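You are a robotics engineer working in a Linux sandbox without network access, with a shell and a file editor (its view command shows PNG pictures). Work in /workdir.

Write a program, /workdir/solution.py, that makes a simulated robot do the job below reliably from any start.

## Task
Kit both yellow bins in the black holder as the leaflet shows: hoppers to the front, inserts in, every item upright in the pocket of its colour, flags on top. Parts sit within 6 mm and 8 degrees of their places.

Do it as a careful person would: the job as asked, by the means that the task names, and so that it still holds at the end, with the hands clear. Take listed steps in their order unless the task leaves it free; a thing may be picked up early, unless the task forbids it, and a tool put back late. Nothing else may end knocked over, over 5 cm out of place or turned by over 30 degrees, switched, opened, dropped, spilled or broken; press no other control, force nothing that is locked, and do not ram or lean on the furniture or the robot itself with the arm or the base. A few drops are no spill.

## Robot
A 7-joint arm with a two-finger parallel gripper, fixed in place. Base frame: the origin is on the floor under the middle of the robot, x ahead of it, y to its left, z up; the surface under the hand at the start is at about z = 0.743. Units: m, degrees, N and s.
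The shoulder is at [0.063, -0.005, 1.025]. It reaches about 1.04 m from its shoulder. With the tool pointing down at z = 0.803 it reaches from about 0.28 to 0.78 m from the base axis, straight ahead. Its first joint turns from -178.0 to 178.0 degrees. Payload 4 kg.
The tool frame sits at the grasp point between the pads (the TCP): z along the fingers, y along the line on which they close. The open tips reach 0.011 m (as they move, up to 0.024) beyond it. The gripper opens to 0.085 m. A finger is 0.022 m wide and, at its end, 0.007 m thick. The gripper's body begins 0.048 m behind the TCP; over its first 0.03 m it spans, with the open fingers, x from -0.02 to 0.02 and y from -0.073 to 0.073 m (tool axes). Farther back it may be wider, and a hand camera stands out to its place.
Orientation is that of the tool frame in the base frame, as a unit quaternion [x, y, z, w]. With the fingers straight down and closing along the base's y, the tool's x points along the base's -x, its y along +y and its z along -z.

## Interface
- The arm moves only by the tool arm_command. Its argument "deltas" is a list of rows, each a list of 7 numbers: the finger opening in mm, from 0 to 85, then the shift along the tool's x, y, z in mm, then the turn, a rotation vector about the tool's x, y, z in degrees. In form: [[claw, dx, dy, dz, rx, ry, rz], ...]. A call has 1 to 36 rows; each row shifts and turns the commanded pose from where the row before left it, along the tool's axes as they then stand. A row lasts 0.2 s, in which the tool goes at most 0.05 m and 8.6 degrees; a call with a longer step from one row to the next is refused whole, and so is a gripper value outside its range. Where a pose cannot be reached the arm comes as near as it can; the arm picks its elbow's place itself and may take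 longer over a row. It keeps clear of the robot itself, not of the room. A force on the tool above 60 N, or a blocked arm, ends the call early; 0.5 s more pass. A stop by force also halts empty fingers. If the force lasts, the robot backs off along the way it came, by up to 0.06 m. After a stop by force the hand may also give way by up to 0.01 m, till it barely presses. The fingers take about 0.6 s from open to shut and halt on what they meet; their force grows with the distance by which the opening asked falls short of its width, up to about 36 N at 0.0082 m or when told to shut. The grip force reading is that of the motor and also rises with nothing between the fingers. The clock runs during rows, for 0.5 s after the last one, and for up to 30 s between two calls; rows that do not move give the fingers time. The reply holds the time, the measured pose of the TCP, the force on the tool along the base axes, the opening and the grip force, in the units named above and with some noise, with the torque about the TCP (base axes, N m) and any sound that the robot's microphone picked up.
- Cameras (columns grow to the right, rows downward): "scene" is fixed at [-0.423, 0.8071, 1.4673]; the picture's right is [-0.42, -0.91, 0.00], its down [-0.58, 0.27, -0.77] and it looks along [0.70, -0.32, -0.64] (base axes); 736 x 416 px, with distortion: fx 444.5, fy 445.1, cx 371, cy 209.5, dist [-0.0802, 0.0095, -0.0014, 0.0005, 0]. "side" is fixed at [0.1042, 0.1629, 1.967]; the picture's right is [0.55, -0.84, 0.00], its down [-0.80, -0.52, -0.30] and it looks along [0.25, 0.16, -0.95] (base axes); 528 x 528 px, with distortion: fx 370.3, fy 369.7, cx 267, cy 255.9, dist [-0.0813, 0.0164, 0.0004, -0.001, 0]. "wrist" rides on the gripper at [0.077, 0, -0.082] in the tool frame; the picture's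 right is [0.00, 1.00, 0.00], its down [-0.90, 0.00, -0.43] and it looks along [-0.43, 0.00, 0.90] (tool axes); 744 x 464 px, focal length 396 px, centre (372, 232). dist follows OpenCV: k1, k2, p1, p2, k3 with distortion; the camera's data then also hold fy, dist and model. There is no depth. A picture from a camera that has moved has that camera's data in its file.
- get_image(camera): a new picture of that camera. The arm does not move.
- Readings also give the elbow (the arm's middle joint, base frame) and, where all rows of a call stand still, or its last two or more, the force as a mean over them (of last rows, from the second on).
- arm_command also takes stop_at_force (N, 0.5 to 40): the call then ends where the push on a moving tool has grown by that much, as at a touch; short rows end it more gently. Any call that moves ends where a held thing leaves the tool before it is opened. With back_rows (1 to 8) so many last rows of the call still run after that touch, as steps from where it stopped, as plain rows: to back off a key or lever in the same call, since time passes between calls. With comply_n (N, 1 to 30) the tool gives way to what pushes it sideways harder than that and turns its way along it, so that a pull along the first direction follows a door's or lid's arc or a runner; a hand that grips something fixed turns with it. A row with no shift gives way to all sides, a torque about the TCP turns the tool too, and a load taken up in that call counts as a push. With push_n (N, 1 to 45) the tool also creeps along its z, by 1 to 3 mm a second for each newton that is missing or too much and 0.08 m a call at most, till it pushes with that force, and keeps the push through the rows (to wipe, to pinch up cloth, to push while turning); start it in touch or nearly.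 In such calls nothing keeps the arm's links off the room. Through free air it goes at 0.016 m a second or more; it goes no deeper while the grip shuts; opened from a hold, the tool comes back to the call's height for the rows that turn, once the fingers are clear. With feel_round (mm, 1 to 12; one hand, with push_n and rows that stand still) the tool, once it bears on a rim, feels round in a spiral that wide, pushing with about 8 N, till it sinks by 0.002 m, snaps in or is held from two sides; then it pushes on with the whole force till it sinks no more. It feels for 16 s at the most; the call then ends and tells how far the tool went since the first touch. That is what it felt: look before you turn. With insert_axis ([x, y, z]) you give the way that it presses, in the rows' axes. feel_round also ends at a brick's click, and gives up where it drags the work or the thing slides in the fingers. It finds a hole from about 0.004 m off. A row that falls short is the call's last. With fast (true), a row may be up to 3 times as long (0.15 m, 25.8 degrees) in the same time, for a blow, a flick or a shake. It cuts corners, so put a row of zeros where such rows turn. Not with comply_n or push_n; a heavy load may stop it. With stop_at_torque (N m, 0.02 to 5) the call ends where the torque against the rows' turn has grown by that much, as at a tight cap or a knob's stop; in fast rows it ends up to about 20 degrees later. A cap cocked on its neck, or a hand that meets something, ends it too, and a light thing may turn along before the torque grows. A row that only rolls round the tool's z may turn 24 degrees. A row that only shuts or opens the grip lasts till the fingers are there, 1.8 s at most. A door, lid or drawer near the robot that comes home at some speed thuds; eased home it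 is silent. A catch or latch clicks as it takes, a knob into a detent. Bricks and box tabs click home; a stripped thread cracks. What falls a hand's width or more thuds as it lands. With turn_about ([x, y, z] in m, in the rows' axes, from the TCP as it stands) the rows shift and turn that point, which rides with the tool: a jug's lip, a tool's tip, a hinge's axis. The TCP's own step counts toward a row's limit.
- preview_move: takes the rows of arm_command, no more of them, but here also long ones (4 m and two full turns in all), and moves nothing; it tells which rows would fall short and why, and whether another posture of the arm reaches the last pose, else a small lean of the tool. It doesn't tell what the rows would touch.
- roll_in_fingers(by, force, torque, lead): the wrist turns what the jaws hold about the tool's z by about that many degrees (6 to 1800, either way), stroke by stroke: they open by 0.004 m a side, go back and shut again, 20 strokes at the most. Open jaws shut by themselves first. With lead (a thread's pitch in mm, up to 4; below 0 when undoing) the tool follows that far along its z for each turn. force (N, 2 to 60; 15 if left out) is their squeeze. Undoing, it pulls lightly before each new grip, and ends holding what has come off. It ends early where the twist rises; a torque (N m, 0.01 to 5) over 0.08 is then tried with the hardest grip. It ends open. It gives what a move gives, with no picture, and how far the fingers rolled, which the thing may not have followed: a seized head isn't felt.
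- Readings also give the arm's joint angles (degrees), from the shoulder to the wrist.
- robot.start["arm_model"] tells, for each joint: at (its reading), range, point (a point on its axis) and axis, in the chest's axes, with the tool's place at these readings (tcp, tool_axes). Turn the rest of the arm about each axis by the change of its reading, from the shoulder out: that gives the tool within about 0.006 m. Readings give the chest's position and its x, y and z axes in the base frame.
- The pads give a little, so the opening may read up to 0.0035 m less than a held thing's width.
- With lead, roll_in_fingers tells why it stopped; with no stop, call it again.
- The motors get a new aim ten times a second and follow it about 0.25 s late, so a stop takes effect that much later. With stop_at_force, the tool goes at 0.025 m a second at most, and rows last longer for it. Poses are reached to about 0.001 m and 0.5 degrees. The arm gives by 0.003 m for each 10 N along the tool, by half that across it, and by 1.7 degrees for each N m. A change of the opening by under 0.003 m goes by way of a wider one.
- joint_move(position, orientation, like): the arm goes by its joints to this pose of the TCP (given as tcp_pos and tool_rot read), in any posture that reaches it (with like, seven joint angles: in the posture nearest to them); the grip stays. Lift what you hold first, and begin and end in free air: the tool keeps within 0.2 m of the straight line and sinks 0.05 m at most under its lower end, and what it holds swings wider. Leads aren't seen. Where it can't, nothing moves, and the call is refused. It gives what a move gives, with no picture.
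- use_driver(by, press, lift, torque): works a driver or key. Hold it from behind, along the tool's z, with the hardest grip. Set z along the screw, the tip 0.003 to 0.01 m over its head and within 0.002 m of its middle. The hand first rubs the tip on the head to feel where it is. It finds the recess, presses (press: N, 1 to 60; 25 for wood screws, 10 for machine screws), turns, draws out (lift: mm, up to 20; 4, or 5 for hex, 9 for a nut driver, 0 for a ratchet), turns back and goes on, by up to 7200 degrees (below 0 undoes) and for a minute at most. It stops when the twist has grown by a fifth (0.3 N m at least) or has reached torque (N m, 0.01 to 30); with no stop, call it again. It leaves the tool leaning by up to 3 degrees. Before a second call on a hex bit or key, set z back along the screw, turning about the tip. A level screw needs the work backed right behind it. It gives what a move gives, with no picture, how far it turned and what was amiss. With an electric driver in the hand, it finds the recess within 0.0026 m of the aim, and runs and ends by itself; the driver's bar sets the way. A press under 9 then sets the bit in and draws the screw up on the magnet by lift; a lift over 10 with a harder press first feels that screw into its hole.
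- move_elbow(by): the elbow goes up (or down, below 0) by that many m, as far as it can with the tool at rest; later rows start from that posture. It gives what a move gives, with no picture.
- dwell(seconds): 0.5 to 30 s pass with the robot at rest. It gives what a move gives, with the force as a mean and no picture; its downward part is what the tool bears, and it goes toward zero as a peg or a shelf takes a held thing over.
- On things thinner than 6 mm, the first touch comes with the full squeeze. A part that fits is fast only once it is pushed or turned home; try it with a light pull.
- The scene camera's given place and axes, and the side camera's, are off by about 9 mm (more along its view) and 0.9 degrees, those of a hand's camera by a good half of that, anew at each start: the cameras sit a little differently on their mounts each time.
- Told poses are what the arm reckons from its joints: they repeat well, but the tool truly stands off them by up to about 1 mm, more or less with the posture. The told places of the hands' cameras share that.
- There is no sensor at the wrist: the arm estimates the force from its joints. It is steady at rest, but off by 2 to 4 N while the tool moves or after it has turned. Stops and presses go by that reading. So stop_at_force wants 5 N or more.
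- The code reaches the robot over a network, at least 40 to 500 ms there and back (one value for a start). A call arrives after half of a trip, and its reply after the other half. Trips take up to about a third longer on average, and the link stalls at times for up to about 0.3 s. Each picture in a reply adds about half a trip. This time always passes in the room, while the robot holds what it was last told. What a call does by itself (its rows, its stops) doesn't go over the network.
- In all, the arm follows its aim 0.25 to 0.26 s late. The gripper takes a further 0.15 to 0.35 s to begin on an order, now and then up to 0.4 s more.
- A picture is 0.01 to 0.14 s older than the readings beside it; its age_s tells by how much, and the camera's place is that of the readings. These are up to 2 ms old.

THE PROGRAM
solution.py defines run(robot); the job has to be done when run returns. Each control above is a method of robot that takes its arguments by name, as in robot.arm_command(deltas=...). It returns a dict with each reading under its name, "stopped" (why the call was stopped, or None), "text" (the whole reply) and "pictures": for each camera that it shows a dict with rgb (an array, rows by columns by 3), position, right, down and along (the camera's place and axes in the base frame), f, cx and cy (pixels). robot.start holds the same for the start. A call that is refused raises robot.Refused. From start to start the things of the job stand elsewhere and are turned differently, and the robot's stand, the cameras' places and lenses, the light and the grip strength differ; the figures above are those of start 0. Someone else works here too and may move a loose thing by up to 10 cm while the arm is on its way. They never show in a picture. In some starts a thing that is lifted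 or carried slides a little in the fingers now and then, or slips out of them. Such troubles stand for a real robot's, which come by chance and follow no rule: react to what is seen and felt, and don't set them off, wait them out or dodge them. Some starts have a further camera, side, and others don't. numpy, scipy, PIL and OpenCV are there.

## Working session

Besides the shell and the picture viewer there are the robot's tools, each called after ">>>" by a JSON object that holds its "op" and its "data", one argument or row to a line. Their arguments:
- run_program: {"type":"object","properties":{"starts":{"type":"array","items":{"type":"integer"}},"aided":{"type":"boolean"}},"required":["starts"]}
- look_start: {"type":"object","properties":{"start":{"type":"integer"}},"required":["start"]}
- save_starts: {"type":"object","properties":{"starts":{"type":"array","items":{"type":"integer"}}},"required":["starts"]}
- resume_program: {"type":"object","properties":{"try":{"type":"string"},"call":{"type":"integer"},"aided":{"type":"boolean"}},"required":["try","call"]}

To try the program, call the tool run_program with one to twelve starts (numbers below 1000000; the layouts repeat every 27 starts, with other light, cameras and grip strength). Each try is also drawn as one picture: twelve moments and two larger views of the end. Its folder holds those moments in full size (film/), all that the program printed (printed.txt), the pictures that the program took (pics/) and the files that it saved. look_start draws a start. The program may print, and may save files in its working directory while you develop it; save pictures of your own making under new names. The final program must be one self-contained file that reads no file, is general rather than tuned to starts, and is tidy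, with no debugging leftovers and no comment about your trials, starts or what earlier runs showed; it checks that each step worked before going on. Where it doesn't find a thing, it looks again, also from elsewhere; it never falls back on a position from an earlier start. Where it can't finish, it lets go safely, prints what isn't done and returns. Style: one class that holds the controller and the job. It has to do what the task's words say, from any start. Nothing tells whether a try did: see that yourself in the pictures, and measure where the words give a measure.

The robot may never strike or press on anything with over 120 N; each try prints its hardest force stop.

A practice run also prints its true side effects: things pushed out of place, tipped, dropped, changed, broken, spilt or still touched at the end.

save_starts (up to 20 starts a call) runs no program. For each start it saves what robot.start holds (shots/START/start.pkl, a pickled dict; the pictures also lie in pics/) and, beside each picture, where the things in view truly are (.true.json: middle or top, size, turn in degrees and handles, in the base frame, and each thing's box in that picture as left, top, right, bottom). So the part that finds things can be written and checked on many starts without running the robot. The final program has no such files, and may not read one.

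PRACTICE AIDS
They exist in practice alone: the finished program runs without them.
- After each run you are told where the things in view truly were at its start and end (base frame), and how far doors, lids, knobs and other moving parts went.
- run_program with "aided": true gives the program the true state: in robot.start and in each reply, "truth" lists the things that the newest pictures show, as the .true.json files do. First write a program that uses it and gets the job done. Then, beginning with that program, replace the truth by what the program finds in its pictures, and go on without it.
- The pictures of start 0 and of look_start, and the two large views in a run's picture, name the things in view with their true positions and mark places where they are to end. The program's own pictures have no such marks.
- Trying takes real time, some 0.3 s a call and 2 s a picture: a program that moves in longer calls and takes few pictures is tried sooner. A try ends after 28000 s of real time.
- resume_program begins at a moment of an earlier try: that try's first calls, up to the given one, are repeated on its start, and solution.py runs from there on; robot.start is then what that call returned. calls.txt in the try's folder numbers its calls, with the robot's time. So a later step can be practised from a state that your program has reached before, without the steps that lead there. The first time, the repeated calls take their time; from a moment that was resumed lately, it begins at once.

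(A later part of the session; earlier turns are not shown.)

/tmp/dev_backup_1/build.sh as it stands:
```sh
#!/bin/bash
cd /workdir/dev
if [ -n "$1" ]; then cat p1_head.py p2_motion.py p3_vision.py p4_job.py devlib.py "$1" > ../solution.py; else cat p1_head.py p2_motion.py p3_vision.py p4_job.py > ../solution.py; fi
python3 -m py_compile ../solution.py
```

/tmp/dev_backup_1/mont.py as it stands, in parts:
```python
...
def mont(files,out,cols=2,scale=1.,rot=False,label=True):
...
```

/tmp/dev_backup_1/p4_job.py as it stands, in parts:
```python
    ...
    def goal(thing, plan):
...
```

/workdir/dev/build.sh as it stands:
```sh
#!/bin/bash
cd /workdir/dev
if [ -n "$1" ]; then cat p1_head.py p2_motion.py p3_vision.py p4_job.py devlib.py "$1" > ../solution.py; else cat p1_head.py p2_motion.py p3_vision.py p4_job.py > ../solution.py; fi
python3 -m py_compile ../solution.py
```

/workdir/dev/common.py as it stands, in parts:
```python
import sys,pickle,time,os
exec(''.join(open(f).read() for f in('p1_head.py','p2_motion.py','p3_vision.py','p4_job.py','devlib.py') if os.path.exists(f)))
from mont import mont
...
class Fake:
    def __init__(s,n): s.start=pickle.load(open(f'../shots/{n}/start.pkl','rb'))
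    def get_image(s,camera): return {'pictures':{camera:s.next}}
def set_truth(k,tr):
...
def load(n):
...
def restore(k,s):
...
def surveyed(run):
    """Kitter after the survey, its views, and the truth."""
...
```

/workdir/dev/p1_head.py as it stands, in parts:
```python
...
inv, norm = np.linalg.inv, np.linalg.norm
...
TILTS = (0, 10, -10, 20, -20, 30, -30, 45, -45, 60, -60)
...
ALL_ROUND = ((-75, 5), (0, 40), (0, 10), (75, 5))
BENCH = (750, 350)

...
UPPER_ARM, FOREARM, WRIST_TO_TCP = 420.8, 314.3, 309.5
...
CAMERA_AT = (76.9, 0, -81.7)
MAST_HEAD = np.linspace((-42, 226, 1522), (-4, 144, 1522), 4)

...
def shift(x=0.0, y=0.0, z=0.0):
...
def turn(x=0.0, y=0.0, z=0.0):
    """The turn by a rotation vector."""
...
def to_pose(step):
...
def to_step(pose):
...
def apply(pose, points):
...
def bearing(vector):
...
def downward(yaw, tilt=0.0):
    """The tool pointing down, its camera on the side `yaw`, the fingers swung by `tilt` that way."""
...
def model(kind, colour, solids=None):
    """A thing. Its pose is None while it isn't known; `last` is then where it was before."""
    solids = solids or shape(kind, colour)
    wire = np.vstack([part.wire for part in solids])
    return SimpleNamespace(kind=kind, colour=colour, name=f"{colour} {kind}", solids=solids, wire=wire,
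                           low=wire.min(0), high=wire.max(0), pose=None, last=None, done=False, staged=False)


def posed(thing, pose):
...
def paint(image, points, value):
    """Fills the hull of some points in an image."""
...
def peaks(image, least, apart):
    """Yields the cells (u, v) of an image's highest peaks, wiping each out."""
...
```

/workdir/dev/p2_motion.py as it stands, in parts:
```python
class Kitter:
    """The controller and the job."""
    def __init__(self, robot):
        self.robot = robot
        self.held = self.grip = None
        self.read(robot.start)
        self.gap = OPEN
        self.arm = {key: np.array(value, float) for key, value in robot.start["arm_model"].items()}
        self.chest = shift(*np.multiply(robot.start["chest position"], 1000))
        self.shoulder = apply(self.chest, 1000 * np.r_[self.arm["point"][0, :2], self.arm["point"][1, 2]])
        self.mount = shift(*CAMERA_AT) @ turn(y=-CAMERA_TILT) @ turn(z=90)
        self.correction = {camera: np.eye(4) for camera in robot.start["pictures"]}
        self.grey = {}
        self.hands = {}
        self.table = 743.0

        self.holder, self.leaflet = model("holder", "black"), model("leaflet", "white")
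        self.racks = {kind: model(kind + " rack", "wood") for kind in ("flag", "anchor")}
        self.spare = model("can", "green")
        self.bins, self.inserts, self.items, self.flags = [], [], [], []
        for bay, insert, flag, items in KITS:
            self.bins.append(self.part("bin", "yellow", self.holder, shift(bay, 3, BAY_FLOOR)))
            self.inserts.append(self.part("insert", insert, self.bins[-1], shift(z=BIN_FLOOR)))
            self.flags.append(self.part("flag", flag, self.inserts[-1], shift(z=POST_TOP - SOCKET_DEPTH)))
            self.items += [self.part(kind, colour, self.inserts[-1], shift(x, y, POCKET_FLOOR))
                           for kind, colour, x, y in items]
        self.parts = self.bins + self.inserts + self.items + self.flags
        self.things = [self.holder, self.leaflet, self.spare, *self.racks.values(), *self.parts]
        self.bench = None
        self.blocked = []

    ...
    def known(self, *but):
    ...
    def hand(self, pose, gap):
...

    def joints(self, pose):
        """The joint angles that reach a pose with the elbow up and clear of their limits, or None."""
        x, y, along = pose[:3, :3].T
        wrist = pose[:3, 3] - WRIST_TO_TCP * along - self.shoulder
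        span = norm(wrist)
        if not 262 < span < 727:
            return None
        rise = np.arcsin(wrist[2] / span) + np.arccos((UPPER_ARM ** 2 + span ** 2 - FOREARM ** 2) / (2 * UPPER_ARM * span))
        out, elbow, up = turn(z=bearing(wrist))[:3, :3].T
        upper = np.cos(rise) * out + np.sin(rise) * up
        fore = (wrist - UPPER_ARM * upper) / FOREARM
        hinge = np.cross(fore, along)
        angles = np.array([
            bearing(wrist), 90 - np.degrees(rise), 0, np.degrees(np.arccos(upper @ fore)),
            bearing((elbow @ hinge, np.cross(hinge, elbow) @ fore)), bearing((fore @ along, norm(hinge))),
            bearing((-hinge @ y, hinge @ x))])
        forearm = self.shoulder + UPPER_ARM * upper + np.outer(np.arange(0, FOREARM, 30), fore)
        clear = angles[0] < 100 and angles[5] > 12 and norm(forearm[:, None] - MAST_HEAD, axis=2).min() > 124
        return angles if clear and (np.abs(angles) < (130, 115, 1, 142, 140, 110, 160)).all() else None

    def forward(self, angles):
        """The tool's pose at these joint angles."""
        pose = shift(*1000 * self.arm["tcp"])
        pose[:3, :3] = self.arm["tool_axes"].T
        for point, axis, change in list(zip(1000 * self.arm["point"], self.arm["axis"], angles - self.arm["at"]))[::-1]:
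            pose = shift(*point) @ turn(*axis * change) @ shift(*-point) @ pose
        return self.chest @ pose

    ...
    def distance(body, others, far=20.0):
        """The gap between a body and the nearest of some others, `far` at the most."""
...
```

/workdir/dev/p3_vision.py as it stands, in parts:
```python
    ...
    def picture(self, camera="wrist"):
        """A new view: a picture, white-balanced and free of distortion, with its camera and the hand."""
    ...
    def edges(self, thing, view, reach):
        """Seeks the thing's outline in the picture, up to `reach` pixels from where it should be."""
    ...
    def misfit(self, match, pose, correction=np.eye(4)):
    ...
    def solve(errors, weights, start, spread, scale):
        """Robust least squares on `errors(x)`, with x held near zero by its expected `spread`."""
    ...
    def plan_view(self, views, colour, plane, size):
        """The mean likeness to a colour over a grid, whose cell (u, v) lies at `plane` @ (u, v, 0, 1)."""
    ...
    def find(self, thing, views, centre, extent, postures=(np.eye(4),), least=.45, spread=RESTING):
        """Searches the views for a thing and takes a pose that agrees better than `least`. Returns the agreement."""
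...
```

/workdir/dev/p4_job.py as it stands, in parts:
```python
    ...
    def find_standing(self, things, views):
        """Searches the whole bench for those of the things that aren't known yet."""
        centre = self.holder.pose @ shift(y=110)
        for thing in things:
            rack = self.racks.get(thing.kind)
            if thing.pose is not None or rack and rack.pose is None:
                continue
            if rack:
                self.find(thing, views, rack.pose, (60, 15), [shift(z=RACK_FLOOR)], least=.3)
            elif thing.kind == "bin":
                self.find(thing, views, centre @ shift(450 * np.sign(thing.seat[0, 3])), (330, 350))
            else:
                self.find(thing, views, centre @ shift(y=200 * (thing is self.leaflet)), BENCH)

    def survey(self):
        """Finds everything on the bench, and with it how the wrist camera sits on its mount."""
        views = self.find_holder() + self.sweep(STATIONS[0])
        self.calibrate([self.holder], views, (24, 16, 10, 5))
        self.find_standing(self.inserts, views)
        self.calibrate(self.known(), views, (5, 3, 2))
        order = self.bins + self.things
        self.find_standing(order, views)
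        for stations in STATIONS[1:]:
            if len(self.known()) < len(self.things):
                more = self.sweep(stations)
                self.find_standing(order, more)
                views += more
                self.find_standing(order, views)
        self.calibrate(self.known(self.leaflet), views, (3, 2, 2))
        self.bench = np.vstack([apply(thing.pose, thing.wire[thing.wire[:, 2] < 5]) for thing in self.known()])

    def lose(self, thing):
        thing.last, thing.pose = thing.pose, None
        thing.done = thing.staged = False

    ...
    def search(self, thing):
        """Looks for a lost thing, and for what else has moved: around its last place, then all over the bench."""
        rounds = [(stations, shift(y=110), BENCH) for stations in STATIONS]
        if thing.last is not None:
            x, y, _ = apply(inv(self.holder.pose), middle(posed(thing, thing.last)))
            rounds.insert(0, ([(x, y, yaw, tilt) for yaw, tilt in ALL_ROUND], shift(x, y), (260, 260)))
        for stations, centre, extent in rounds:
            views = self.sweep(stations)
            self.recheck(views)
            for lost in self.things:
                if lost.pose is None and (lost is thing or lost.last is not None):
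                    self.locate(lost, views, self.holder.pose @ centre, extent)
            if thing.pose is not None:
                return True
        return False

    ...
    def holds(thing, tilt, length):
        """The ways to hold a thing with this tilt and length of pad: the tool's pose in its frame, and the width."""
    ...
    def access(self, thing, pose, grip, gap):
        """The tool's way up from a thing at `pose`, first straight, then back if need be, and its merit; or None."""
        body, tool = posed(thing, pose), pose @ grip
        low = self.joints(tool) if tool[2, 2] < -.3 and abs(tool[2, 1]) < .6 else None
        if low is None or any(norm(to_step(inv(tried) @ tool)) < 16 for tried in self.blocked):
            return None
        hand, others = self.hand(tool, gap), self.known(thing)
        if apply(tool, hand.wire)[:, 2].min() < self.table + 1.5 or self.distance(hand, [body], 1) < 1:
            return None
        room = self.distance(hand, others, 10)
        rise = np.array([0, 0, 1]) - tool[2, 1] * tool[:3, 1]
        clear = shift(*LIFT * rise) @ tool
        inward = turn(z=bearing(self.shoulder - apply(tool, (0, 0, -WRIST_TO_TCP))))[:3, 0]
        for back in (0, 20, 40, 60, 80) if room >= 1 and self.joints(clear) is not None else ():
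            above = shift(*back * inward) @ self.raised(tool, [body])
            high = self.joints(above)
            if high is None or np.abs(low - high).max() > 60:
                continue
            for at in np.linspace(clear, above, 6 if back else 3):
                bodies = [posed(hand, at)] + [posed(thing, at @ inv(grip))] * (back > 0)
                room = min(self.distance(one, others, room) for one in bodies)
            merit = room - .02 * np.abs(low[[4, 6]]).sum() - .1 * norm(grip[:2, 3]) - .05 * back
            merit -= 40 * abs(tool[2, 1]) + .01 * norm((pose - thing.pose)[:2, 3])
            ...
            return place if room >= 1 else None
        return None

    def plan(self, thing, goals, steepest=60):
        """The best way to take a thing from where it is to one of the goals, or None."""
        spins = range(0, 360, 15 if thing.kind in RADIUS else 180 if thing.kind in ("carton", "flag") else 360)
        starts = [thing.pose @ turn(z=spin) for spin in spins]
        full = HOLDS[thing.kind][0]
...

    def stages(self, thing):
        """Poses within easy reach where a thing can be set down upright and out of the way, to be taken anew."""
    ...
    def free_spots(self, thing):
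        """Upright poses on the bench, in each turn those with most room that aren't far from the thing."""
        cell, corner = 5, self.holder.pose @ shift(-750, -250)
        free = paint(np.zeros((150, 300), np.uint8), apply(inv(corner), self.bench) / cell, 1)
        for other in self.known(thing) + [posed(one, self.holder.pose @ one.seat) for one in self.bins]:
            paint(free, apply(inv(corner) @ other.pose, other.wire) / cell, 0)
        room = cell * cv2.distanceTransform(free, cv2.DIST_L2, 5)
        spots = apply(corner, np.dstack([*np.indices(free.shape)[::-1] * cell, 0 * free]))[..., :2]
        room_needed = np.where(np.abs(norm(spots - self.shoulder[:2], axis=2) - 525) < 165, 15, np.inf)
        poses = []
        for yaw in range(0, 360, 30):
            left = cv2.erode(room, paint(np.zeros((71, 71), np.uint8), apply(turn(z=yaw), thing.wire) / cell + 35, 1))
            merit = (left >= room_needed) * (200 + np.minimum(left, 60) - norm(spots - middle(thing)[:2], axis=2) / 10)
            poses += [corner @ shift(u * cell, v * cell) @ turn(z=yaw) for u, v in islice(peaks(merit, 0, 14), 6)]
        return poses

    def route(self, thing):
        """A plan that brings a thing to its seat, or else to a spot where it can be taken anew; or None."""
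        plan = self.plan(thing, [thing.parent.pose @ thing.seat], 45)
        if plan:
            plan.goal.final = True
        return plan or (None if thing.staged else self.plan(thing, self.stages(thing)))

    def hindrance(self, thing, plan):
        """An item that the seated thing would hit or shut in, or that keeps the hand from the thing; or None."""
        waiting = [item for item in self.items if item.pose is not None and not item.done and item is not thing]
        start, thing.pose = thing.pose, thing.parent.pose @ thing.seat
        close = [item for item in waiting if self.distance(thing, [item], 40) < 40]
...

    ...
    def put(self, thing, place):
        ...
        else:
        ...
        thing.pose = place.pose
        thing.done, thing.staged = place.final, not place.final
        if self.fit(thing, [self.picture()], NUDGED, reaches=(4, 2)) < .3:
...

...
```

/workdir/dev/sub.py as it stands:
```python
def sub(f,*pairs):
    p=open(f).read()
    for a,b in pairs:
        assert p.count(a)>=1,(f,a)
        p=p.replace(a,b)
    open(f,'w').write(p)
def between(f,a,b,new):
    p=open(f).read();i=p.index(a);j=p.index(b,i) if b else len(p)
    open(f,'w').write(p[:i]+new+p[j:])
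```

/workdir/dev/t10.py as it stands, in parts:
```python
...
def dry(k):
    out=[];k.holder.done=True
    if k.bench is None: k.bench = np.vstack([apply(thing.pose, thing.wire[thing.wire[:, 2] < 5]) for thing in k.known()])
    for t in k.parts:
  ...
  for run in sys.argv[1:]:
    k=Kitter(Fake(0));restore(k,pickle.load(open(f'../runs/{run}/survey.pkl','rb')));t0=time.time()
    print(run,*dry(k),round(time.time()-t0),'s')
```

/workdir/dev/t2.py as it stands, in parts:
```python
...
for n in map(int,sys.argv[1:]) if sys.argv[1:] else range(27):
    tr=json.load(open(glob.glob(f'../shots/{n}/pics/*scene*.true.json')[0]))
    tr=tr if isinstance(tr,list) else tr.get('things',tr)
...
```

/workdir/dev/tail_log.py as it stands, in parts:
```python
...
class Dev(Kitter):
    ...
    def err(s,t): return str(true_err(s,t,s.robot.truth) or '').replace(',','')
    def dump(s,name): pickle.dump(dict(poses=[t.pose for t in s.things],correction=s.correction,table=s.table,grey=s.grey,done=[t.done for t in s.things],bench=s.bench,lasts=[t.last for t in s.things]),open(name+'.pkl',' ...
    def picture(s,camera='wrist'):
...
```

```bash
cd /workdir/dev; cat >> common.py <<'E'
def why(k,t,p,g,gap):
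    tool=p@g
    if k.joints(tool) is None: return 'J'
    h=k.hand(tool,gap)
    if apply(tool,h.wire)[:,2].min()<k.table+1.5: return 'table'
    if k.distance(h,[posed(t,p)],1)<1: return 'self'
    for o in k.known(t):
        if k.distance(h,[o])<1: return o.name
    return 'ok' if k.access(t,p,g,gap) else 'up'
E
cat > t7.py <<'E'
from common import *
k=Kitter(Fake(0));restore(k,pickle.load(open(f'../runs/013_start11/survey.pkl','rb')));k.bench =np.vstack([apply(thing.pose, thing.wire[thing.wire[:, 2] < 5]) for thing in k.known()])
print([(x.name,apply(inv(k.holder.pose),x.pose[:3,3]).round()[:2].tolist()) for x in k.known()],apply(inv(k.holder.pose),k.shoulder).round())
k.bins[0].pose=k.holder.pose@k.bins[0].seat;k.items[2].pose=None
t=k.bins[1];S=k.stages(t);print(len(S),[to_step(inv(k.holder.pose)@s)[[0,1,5]].round().tolist() for s in S])
for tilt in TILTS:
    r=[(g[:2,3].round().tolist(),why(k,t,t.pose,g,w+18),why(k,t,S[0],g,w+7),why(k,t,t.parent.pose@t.seat,g,w+7)) for g,w in k.holds(t,tilt,24)]
    print(tilt,[x for x in r if x[1] not in('J','self')])
E
python3 t7.py
```

```text
[('black holder', [0.0, 0.0]), ('white leaflet', [114.0, 254.0]), ('green can', [310.0, 180.0]), ('wood flag rack', [-260.0, 183.0]), ('wood anchor rack', [273.0, -105.0]), ('yellow bin', [-549.0, -8.0]), ('yellow bin', [549.0, 148.0]), ('white insert', [-339.0, 35.0]), ('blue insert', [289.0, 72.0]), ('purple bottle', [359.0, -131.0]), ('teal bottle', [-275.0, -69.0]), ('red cartridge', [147.0, -155.0]), ('blue can', [-204.0, 291.0]), ('green carton', [267.0, -28.0]), ('black carton', [-447.0, 206.0]), ('steel anchor', [242.0, -104.0]), ('steel anchor', [325.0, -114.0]), ('orange can', [-191.0, -40.0]), ('brown carton', [412.0, -70.0]), ('pink carton', [-135.0, 199.0]), ('red flag', [-221.0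, 189.0]), ('green flag', [-300.0, 176.0])] [-159. -490.  285.]
1 [[86.0, -11.0, 180.0]]
0 []
10 []
-10 []
20 []
-20 []
30 [([-66.0, -114.0], 'ok', 'J', 'up')]
-30 [([-66.0, -114.0], 'ok', 'J', 'up')]
45 [([-66.0, -114.0], 'ok', 'J', 'J'), ([-66.0, -80.0], 'ok', 'J', 'J'), ([-66.0, -46.0], 'ok', 'J', 'J')]
-45 [([-66.0, -114.0], 'brown carton', 'J', 'J'), ([-66.0, -80.0], 'ok', 'J', 'yellow bin'), ([-66.0, -46.0], 'ok', 'J', 'yellow bin')]
60 [([-66.0, -114.0], 'ok', 'J', 'J'), ([66.0, -114.0], 'ok', 'J', 'J')]
-60 [([-66.0, -114.0], 'brown carton', 'J', 'J'), ([66.0, -114.0], 'ok', 'J', 'ok')]
```

```bash
cd /workdir/dev; python3 - <<'E'
from sub import *
between('p4_job.py','    def route(','    def hindrance','''    def route(self, thing):
        """A plan that brings a thing to its seat, or to a spot from where it can be brought there; or None."""
        seat = [thing.parent.pose @ thing.seat]
        plan = (self.plan(thing, seat, 45)
                or self.plan(thing, [pose for pose in self.stages(thing) if self.plan(thing, seat, 30, pose)])
                or self.plan(thing, seat))
        if plan:
            plan.goal.final = plan.goal.pose is seat[0]
        return plan

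''')
sub('p4_job.py',('goals, steepest=60):','goals, steepest=60, source=None):'),('from where it is to one','from where it is, or from `source`, to one'),
('starts = [thing.pose @ turn(z=spin) for spin in spins]','starts = [(thing.pose if source is None else source) @ turn(z=spin) for spin in spins]'),
('thing.last, thing.pose = thing.pose, None\n        thing.done = thing.staged = False','thing.last, thing.pose, thing.done = thing.pose, None, False'),
('thing.done, thing.staged = place.final, not place.final','thing.done = place.final'),
('''        free = paint(np.zeros((150, 300), np.uint8), apply(inv(corner), self.bench) / cell, 1)
''','''        free = paint(np.zeros((150, 300), np.uint8), apply(inv(corner), self.bench) / cell, 1)
        free = cv2.dilate(free, None, iterations=3)
'''),
('''        room_needed = np.where(np.abs(norm(spots - self.shoulder[:2], axis=2) - 525) < 165, 15, np.inf)
''','''        reach = norm(spots - self.shoulder[:2], axis=2)
        room_needed = np.where((reach > 360) & (reach < 680 + thing.high[1]), 15, np.inf)
'''))
sub('p1_head.py',(', staged=False',''))
E
cat >> t7.py <<'E'
for g,w in k.holds(t,30,24):
    if k.joints(t.parent.pose@t.seat@g) is not None and g[1,3]<-110:
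        print(g[:3,3].round(),[(lambda j:None if j is None else j.round().tolist())(k.joints(shift(z=z)@t.parent.pose@t.seat@g)) for z in (0,50,100,130,160)])
E
python3 t7.py | tail -n +2 | grep -v '^-\?[0-9]*0 \[' ; python3 t10.py 013_start11
```

```text
1 [[86.0, -11.0, 180.0]]
45 [([-66.0, -114.0], 'ok', 'J', 'J'), ([-66.0, -80.0], 'ok', 'J', 'J'), ([-66.0, -46.0], 'ok', 'J', 'J')]
-45 [([-66.0, -114.0], 'brown carton', 'J', 'J'), ([-66.0, -80.0], 'ok', 'J', 'yellow bin'), ([-66.0, -46.0], 'ok', 'J', 'yellow bin')]
[ -66. -114.  120.] [[6.0, 21.0, 0.0, 133.0, -86.0, 18.0, 120.0], [6.0, 13.0, 0.0, 129.0, -55.0, 22.0, 88.0], [6.0, 7.0, 0.0, 124.0, -39.0, 30.0, 69.0], [6.0, 4.0, 0.0, 121.0, -33.0, 35.0, 62.0], [6.0, 2.0, 0.0, 117.0, -29.0, 41.0, 57.0]]
[  66. -114.  120.] [[-9.0, 29.0, 0.0, 116.0, -58.0, 28.0, 105.0], [-9.0, 23.0, 0.0, 113.0, -46.0, 34.0, 91.0], [-9.0, 18.0, 0.0, 109.0, -38.0, 41.0, 81.0], [-9.0, 16.0, 0.0, 106.0, -35.0, 45.0, 76.0], [-9.0, 14.0, 0.0, 102.0, -32.0, 50.0, 72.0]]
[  66. -114.  120.] [[15.0, 53.0, 0.0, 64.0, 15.0, 90.0, -153.0], [15.0, 50.0, 0.0, 60.0, 15.0, 96.0, -152.0], [15.0, 48.0, 0.0, 56.0, 15.0, 103.0, -150.0], [15.0, 47.0, 0.0, 52.0, 15.0, 107.0, -149.0], None]
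013_start11 0(65,-12) [red cartridge->[ 200. -155.]]0 yellow bin:NONE 0 10 0 0 0 20 0 20 0 0 white cartridge:MISSING 0 10 0 0w6 0w6 34 s
```

```bash
cd /workdir/dev; python3 - <<'E'
from sub import *
sub('p4_job.py',('np.abs(low - high).max() > 60','np.abs(low - high).max() > 75'),('''        free = cv2.dilate(free, None, iterations=3)\n''',''),
('''            poses += [corner @ shift(u * cell, v * cell) @ turn(z=yaw) for u, v in islice(peaks(merit, 0, 14), 6)]''',
'''            best = islice(peaks(merit, max(0, merit.max() - 30), 12), 6)
            poses += [corner @ shift(u * cell, v * cell) @ turn(z=yaw) for u, v in best]'''),('axis=2) / 10)','axis=2) / 15)'))
E
cat > lay.py <<'E'
# approximate full layouts from truth + fixed cameras -> layouts/N.pkl
from common import *
os.makedirs('layouts',exist_ok=True)
for n in map(int,sys.argv[1:]):
    tr=json.load(open(glob.glob(f'../shots/{n}/pics/*scene*.true.json')[0]));tr=tr if isinstance(tr,list) else tr.get('things',tr)
    r=Fake(n);k=Kitter(r);set_truth(k,tr);k.table=740;V=[]
    a,b=k.items[6].pose,k.items[7].pose;k.racks['anchor'].pose=shift(*(a+b)[:2,3]/2,740)@turn(z=bearing((a-b)[:2,3]))
    for c in r.start['pictures']:
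        if c=='wrist': continue
        r.next=r.start['pictures'][c];view=k.picture(c);V.append(view)
        for reach in (12, 8, 5, 3, 2, 2):
            matches = [(t.pose, k.edges(t, view, reach)) for t in k.known()]
            step = k.solve(lambda x: np.concatenate([k.misfit(m, p, to_pose(x)) for p, m in matches]),np.concatenate([m.weight for _, m in matches]), np.zeros(6), (10, 10, 15, 1, 1, 1), .6 * reach)
            k.correction[c] = k.correction[c] @ to_pose(step)
    m=(k.inserts[0].pose+k.inserts[1].pose)[:3,3]/2
    sc=[k.find(k.holder,V,shift(*m),(200,200),least=.2)]
    if k.holder.pose is None: print(n,'no holder');continue
    if k.holder.pose[:2, 1] @ k.holder.pose[:2, 3] < 0: k.holder.pose = k.holder.pose @ shift(y=-8) @ turn(z=180)
    for t in (k.leaflet,k.spare,k.items[9]): sc.append(k.find(t,V,k.holder.pose@shift(y=290 if t is k.leaflet else 110),(300,110) if t is k.leaflet else (600,300),least=.15))
    H=inv(k.holder.pose)
    print(n,np.round(sc,1),'hd',round(bearing(k.holder.pose[:2,1])),'sh',apply(H,k.shoulder).round()[:2],*[None if t.pose is None else to_step(H@t.pose)[[0,1,5][:3 if t is k.leaflet else 2]].round() for t in (k.leaflet,k.spare)])
    pickle.dump(dict(poses=[t.pose for t in k.things],correction=k.correction,table=740,grey=k.grey),open(f'layouts/{n}.pkl','wb'))
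E
export OMP_NUM_THREADS=1; (python3 lay.py $(seq 0 13) > l1.txt 2>&1 &  python3 lay.py $(seq 14 26) > l2.txt 2>&1; wait); cat l1.txt l2.txt | sed 's/\. / /g; s/\.\]/]/g; s/  */ /g'
```

```text
0 [0.8 1 0.8 0.9] hd 45 sh [ -7 -491] [-60 309 -3] [311 180]
1 [1 0.9 0.8 0.9] hd 0 sh [-100 -424] [ 12 274 -16] [311 180]
2 [1 1 0.8 0.9] hd 45 sh [-157 -441] [ 1 295 -2] [309 181]
3 [0.9 1 0.9 0.9] hd 45 sh [ -7 -491] [ 1 298 4] [310 181]
4 [1 1 0.9 0.9] hd 45 sh [ 42 -441] [ -2 288 8] [310 181]
5 [0.9 0.9 0.9 0.9] hd 45 sh [-157 -441] [-82 261 -12] [310 180]
6 [0.9 0.9 0.8 0.9] hd 45 sh [ 43 -491] [-42 279 -10] [315 -30]
7 [0.9 0.9 0.9 0.8] hd 45 sh [ -57 -491] [ 83 281 -4] [310 180]
8 [0.9 0.9 0.9 0.9] hd 45 sh [ -7 -441] [ 52 307 -1] [310 181]
9 [0.9 0.9 0.9 0.8] hd 0 sh [ -49 -373] [ -2 306 -0] [310 180]
10 [1 1 0.9 0.9] hd 0 sh [-101 -424] [ 42 303 3] [309 181]
11 [0.9 1 0.8 0.8] hd 45 sh [-158 -491] [114 255 0] [310 181]
12 [1 0.9 0.8 0.9] hd 45 sh [-108 -491] [-22 301 -3] [310 180]
13 [1 0.9 0.8 0.8] hd 45 sh [-158 -441] [ 59 254 5] [310 181]
14 [0.9 1 0.9 0.8] hd 45 sh [-107 -491] [ 2 266 -5] [311 181]
15 [0.9 0.9 0.9 0.9] hd 45 sh [ -58 -441] [ 52 290 -9] [310 180]
16 [0.5 0.6 0.6 0.7] hd 45 sh [ -56 -491] [-141 293 -10] [310 181]
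17 [0.9 1 0.9 0.9] hd 45 sh [ -8 -491] [-78 292 3] [310 180]
18 [1 0.9 0.9 0.9] hd 45 sh [ -7 -491] [ 25 242 -3] [309 181]
19 [0.9 0.9 0.8 0.9] hd 45 sh [ 42 -441] [ 25 174 -7] [310 181]
20 [0.9 1 0.8 0.9] hd 45 sh [-108 -441] [-121 224 -0] [311 181]
21 [1 0.9 0.9 0.8] hd 45 sh [-158 -491] [-69 263 4] [310 181]
22 [1 0.9 0.9 0.7] hd 45 sh [ -58 -441] [-91 312 -1] [310 181]
23 [0.8 0.9 0.8 0.9] hd 0 sh [ -50 -473] [-54 295 -4] [310 180]
24 [1 0.9 0.8 0.9] hd 45 sh [ -9 -492] [120 266 7] [311 180]
25 [0.9 0.9 0.8 0.8] hd 45 sh [-107 -441] [ 85 239 -0] [310 180]
26 [0.9 0.9 0.8 0.8] hd 45 sh [ 42 -491] [-113 248 6] [310 181]
```

```bash
cd /workdir/dev; sed -i "s#open(f'../runs/{run}/survey.pkl','rb')#open(f'layouts/{run}.pkl' if run.isdigit() else f'../runs/{run}/survey.pkl','rb')#" t10.py; export OMP_NUM_THREADS=1; (python3 t10.py $(seq 0 13) > l1.txt 2>&1 &  python3 t10.py $(seq 14 26) > l2.txt 2>&1; wait); cat l1.txt l2.txt | sed 's/\. / /g; s/\.\]/]/g; s/  */ /g; s/ 0 0 0/ ./g'
```

```text
0 0(-65,22) -10(65,55) . . 0 [black carton->[-310 65]]30 . . 0 0w6 20w6 35 s
1 0(65,-12) 20(-65,-11) . . . 0 0 20 .w6 0w6 16 s
2 0(65,-12) [red cartridge->[ 20 175]]0 45(0,115) . . . . .w6 0w6 33 s
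3 [black carton->[-435 -50]]0 20(65,-11) 10(-65,-45) . . . . 0 0 20w6 30w6 25 s
4 [black carton->[-50 200]]0 0(65,-12) 0(-65,-12) . . . . 0 0 10w6 20w6 20 s
5 0(65,-12) 30(0,115) 0 10 . . . 10 .w6 0w6 21 s
6 yellow bin:NONE [red cartridge->[ 70 190]]0 0(65,22) . . [green carton->[385 40]]0 0 45 . . 10w6 20w6 46 s
7 [blue can->[-120 205]]0 0(-65,22) 20(-65,-79) . . . . 10 0 10w6 20w6 27 s
8 [white cartridge->[-290 -85]]0 0(65,-12) [green carton->[ 85 210]]0 0(-65,-12) . -10 . 30 . . 0w6 0w6 24 s
9 0(65,-12) 0(65,22) . 0 0 20 . 0 0 10 .w6 0w6 27 s
10 0(65,-12) [blue can->[-60 205]]0 20(0,115) . . . 0 0 10 .w6 0w6 31 s
11 0(65,-12) [red cartridge->[205 -50]]0 30(-65,-113) 0 10 . 20 0 20 . 0 10 0 0w6 0w6 32 s
12 0(65,-12) 20(0,115) 0 10 . 0 0 [black carton->[-380 145]]20 . . 0 0w6 10w6 38 s
13 0(65,-12) yellow bin:NONE . . . . [brown carton->[130 190]]10 .w6 0w6 48 s
14 0(65,-12) 20(-65,-11) 0 10 . 0 10 10 . 20 .w44 0w6 15 s
15 0(65,-12) 0(-65,-46) . . . 0 0 10 .w6 0w6 20 s
16 [white cartridge->[-20 195]]0 0(65,-12) 10(-65,-45) . 0 10 10 . . .w6 10w6 15 s
17 20(65,-11) 20(-65,-45) . 0 10 0 -10 [black carton->[-30 200]]10 . . 0 10w6 20w6 27 s
18 10(65,-11) 10(-65,-45) . . 0 30 . . 10w6 20w6 15 s
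19 30(34,115) 0(-65,-12) . 0 0 30 . 0 0 30 .w6 10w6 16 s
20 [white cartridge->[-250 -80]]0 0(65,-12) 20(65,21) . . 0 20 . . 0w6 0w6 23 s
21 0(-65,22) [yellow bin->[ 86 -11]]30(34,115) 0(-65,-12) 0 10 . 0 10 . . 0 0w44 0w6 22 s
22 0(65,-12) [red cartridge->[215 -50]]0 10(-65,-11) . 0 0 10 . . .w6 10w6 11 s
23 0(-65,22) 10(-65,-45) . . 0 [black carton->[-85 200]]0 . 0 20 10 0 0w6 10w6 38 s
24 0(65,-46) 0(-65,-12) . . . . 0 0 20w6 30w6 18 s
25 0(65,22) 20(-65,-45) . . -10 . . 0 0w6 0w6 23 s
26 [black carton->[-305 -115]]0 20(65,-45) 10(-65,-11) . . . . 0 0 20w6 30w6 36 s
```

```bash
cd /workdir/dev; cat > t7.py <<'E'
from common import *
def lay(n):
    k=Kitter(Fake(0));restore(k,pickle.load(open(f'layouts/{n}.pkl','rb')));k.bench =np.vstack([apply(thing.pose, thing.wire[thing.wire[:, 2] < 5]) for thing in k.known()]);return k
for n in (4,6,7,8,10,16,20,22,26):
    k=lay(n);print(n,[(i.name,apply(inv(k.holder.pose),i.pose[:3,3]).round()[:2].tolist(),round(d,1)) for i in k.items for b in k.bins for d in [float(k.distance(posed(b,k.holder.pose@b.seat),[i]))] if d<12])
for n,b in ((6,0),(13,1)):
    k=lay(n);t=k.bins[b];H=inv(k.holder.pose)
    if b: k.bins[0].pose=k.holder.pose@k.bins[0].seat
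    S=k.stages(t);print(to_step(H@t.pose).round(),[to_step(H@s)[[0,1,5]].round().tolist() for s in S],[(i.name,apply(H,i.pose[:3,3]).round()[:2].tolist()) for i in k.known(t) if k.distance(t,[i],100)<100])
    for tilt in TILTS:
        r=[(g[:2,3].round().astype(int).tolist(),why(k,t,t.pose,g,w+18),why(k,t,S[0],g,w+7) if S else '',why(k,t,t.parent.pose@t.seat,g,w+7)) for g,w in k.holds(t,tilt,24)]
        print(tilt,str([x for x in r if x[1] not in('J','self')]).replace("'",'').replace(',',''))
E
python3 t7.py
```

```text
4 [('black carton', [-76.0, 144.0], 3.0), ('white cartridge', [-172.0, -154.0], 6.0)]
6 [('red cartridge', [10.0, -154.0], -1.0)]
7 [('blue can', [-123.0, 148.0], 2.4), ('white cartridge', [-174.0, -159.0], 9.3)]
8 [('green carton', [147.0, 155.0], 3.6), ('white cartridge', [-64.0, -154.0], -6.2)]
10 [('blue can', [3.0, -156.0], 7.4), ('blue can', [3.0, -156.0], 3.3)]
16 [('white cartridge', [-72.0, 145.0], 6.0)]
20 [('white cartridge', [-86.0, -158.0], -2.0)]
22 [('red cartridge', [64.0, -155.0], -4.8)]
26 [('red cartridge', [119.0, 149.0], 8.5), ('black carton', [-143.0, -157.0], -6.3)]
[-550.  105.   -0.    0.   -0.  -17.] [[-86.0, -11.0, 180.0]] [('wood flag rack', [-299.0, 172.0]), ('white insert', [-312.0, 65.0]), ('black carton', [-301.0, 250.0]), ('green flag', [-339.0, 173.0])]
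0 []
10 [([66 -114] up J ok)]
-10 [([66 -114] up ok J)]
20 []
-20 []
30 [([66 -12] up J J)]
-30 [([66 -12] up up J)]
45 [([66 56] ok J J)]
-45 []
60 []
-60 []
[547.  81.  -0.   0.   0.   9.] [[86.0, -11.0, 180.0]] [('blue insert', [306.0, 71.0])]
0 []
10 []
-10 []
20 []
-20 []
30 []
-30 []
45 [([-66 -114] ok J J) ([-66 -80] up J J)]
-45 [([-66 -114] ok J J) ([-66 -80] up J J)]
60 [([-66 -114] ok J J)]
-60 [([-66 -114] ok J J)]
```

```bash
cd /workdir/dev; python3 - <<'E'
from sub import *
between('p2_motion.py','    def joints(','    def forward','''    def joints(self, pose, swivel=0):
        """The joint angles that reach a pose, elbow up and clear of their limits and of the robot's mast; or None."""
        x, y, along = pose[:3, :3].T
        wrist = pose[:3, 3] - WRIST_TO_TCP * along - self.shoulder
        span = norm(wrist)
        if not 262 < span < 727:
            return None
        rise = np.arcsin(wrist[2] / span) + np.arccos((span + (UPPER_ARM ** 2 - FOREARM ** 2) / span) / UPPER_ARM / 2)
        out, elbow, up = (turn(*wrist / span * swivel) @ turn(z=bearing(wrist)))[:3, :3].T
        upper = np.cos(rise) * out + np.sin(rise) * up
        fore = (wrist - UPPER_ARM * upper) / FOREARM
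        links = self.shoulder + np.vstack([np.linspace(UPPER_ARM * upper, end, 12) for end in (np.zeros(3), wrist)])
        if norm(links[:, :2] - MAST, axis=1).min() < 92 or norm(links[:, None] - MAST_HEAD, axis=2).min() < 124:
            return self.joints(pose, swivel + 20) if span > 520 and swivel < 60 else None
        heading = bearing(upper if swivel else wrist)
        out, side, _ = turn(z=heading)[:3, :3].T
        hinge = np.cross(fore, along)
        angles = np.array([
            heading, bearing((upper[2], upper @ out)), bearing((elbow @ side, np.cross(elbow, side) @ upper)),
            np.degrees(np.arccos(upper @ fore)), bearing((elbow @ hinge, np.cross(hinge, elbow) @ fore)),
            bearing((fore @ along, norm(hinge))), bearing((-hinge @ y, hinge @ x))])
        return angles if angles[5] > 12 and (np.abs(angles) < JOINT_LIMITS).all() else None

''')
sub('p1_head.py',('MAST_HEAD = np','JOINT_LIMITS = 130, 115, 90, 142, 140, 110, 160\nMAST, MAST_HEAD = (-60, 167), np'))
E
cat > t7b.py <<'E'
from common import *
k=Kitter(Fake(6))
for az in (60,95,100,104,108,112,116):
    P=shift(*k.shoulder[:2],900)@turn(z=az)@shift(640)@downward(0,0);j=k.joints(P)
    print(az,None if j is None else (j.round(),to_step(inv(P)@k.forward(j)).round(1)))
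ims=[]
for run in ('013_start1','013_start11'):
    k,V,tr=surveyed(run);m=k.plan_view(V,'white',k.holder.pose@shift(-800,-300)@np.diag([2,2,1,1]),(800,450));m=cv2.cvtColor((m*255).astype(np.uint8),8)
    cv2.rectangle(m,(100,65),(700,350),(0,0,255));ims.append(m[::-1])
mont(ims,'m.png',2,.8)
E
python3 t7b.py
```

```text
60 (array([60., 53.,  0., 51.,  0., 77., -0.]), array([ 0. , -1.2, -0. , -0. ,  0. ,  0. ]))
95 (array([95., 53.,  0., 51.,  0., 77., -0.]), array([ 0. , -1.2, -0. , -0. ,  0. ,  0. ]))
100 (array([ 91.,  54., -24.,  51.,  20.,  79., -10.]), array([-3.1, -0.6, -4.2, -0. ,  0. ,  0. ]))
104 (array([ 95.,  54., -24.,  51.,  20.,  79., -10.]), array([-3.1, -0.6, -4.2, -0. ,  0. ,  0. ]))
108 (array([ 92.,  58., -47.,  51.,  38.,  83., -18.]), array([-5.6,  1.3, -7.9, -0. ,  0. ,  0. ]))
112 (array([ 96.,  58., -47.,  51.,  38.,  83., -18.]), array([-5.6,  1.3, -7.9, -0. ,  0. ,  0. ]))
116 (array([ 95.,  64., -67.,  51.,  56.,  90., -25.]), array([ -7.3,   4.4, -10.6,   0. ,   0. ,   0. ]))
```

View /workdir/dev/m.png

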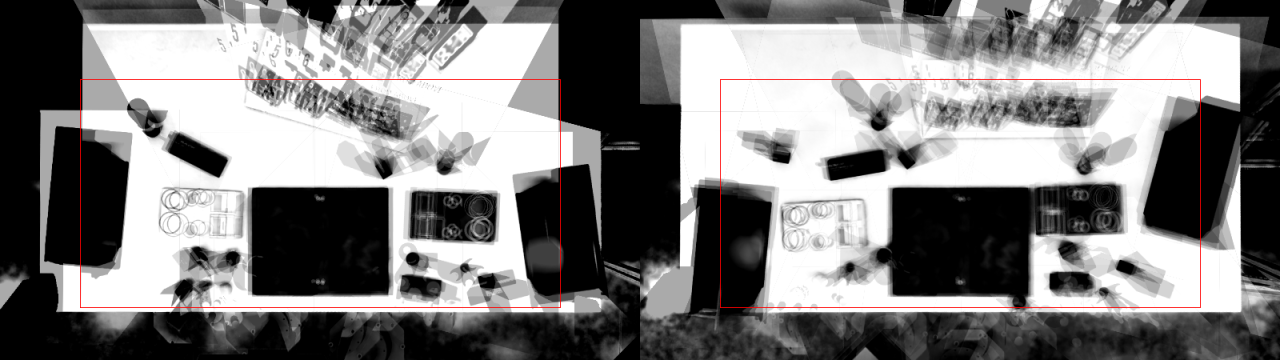

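```bash
cd /workdir/dev; python3 - <<'E'
from sub import *
sub('p1_head.py',('BENCH = (750, 350)','BENCH_MIDDLE, BENCH_HALF = (0, 180), (700, 360)'))
sub('p2_motion.py',('        self.bench = None\n',''))
between('p4_job.py','        self.bench = ','\n    def lose','')
sub('p4_job.py',('self.holder.pose @ shift(y=110)','self.holder.pose @ shift(*BENCH_MIDDLE)'),('centre @ shift(y=200 * (thing is self.leaflet)), BENCH)','centre, BENCH_HALF)'),('shift(y=110), BENCH)','shift(*BENCH_MIDDLE), BENCH_HALF)'),
('centre @ shift(450 * np.sign(thing.seat[0, 3])), (330, 350))','centre @ shift(400 * np.sign(thing.seat[0, 3])), (300, 360))'),
('''        cell, corner = 5, self.holder.pose @ shift(-750, -250)
        free = paint(np.zeros((150, 300), np.uint8), apply(inv(corner), self.bench) / cell, 1)
''','''        cell, corner = 5, self.holder.pose @ shift(*np.subtract(BENCH_MIDDLE, BENCH_HALF))
        free = np.pad(np.ones([2 * half // cell - 3 for half in BENCH_HALF[::-1]], np.uint8), 2)
'''))
sub('tail_log.py',('bench=s.bench,',''))
sub('t10.py',('    if k.bench is None','    if 0'))
E
export OMP_NUM_THREADS=1; (python3 t10.py 6 7 19 18 > l1.txt 2>&1 &  python3 t10.py 13 21 11 > l2.txt 2>&1; wait); cat l1.txt l2.txt | sed 's/\. / /g; s/\.\]/]/g; s/  */ /g; s/ 0 0 0/ ./g'
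```

```text
6 [yellow bin->[-545 45]]30(65,-45) 20(65,-11) [red cartridge->[ 70 190]]0 0(65,22) . . [green carton->[385 40]]0 0 45 . . 10w6 20w6 54 s
7 [blue can->[-120 205]]0 0(-65,22) 20(-65,-79) . . . . 10 0 10w6 20w6 20 s
19 20(65,-11) 0(-65,-12) . 0 0 30 . 0 0 30 .w6 10w6 28 s
18 10(65,-11) 10(-65,-45) . . 0 30 . . 10w6 20w6 18 s
13 0(65,-12) [yellow bin->[510 0]]45(-65,-113) 10(-65,-45) . . . . [brown carton->[130 190]]10 .w6 0w6 77 s
21 0(-65,22) [yellow bin->[ 86 -11]]30(34,115) 0(-65,-12) 0 10 . 0 10 . . 0 0w44 0w6 43 s
11 0(65,-12) [red cartridge->[340 -35]]0 30(-65,-113) 0 10 . 20 0 20 . 0 10 0 0w6 0w6 32 s
```

```bash
cd /workdir/dev; ./build.sh tail_log.py
```

```text
(no output)
```

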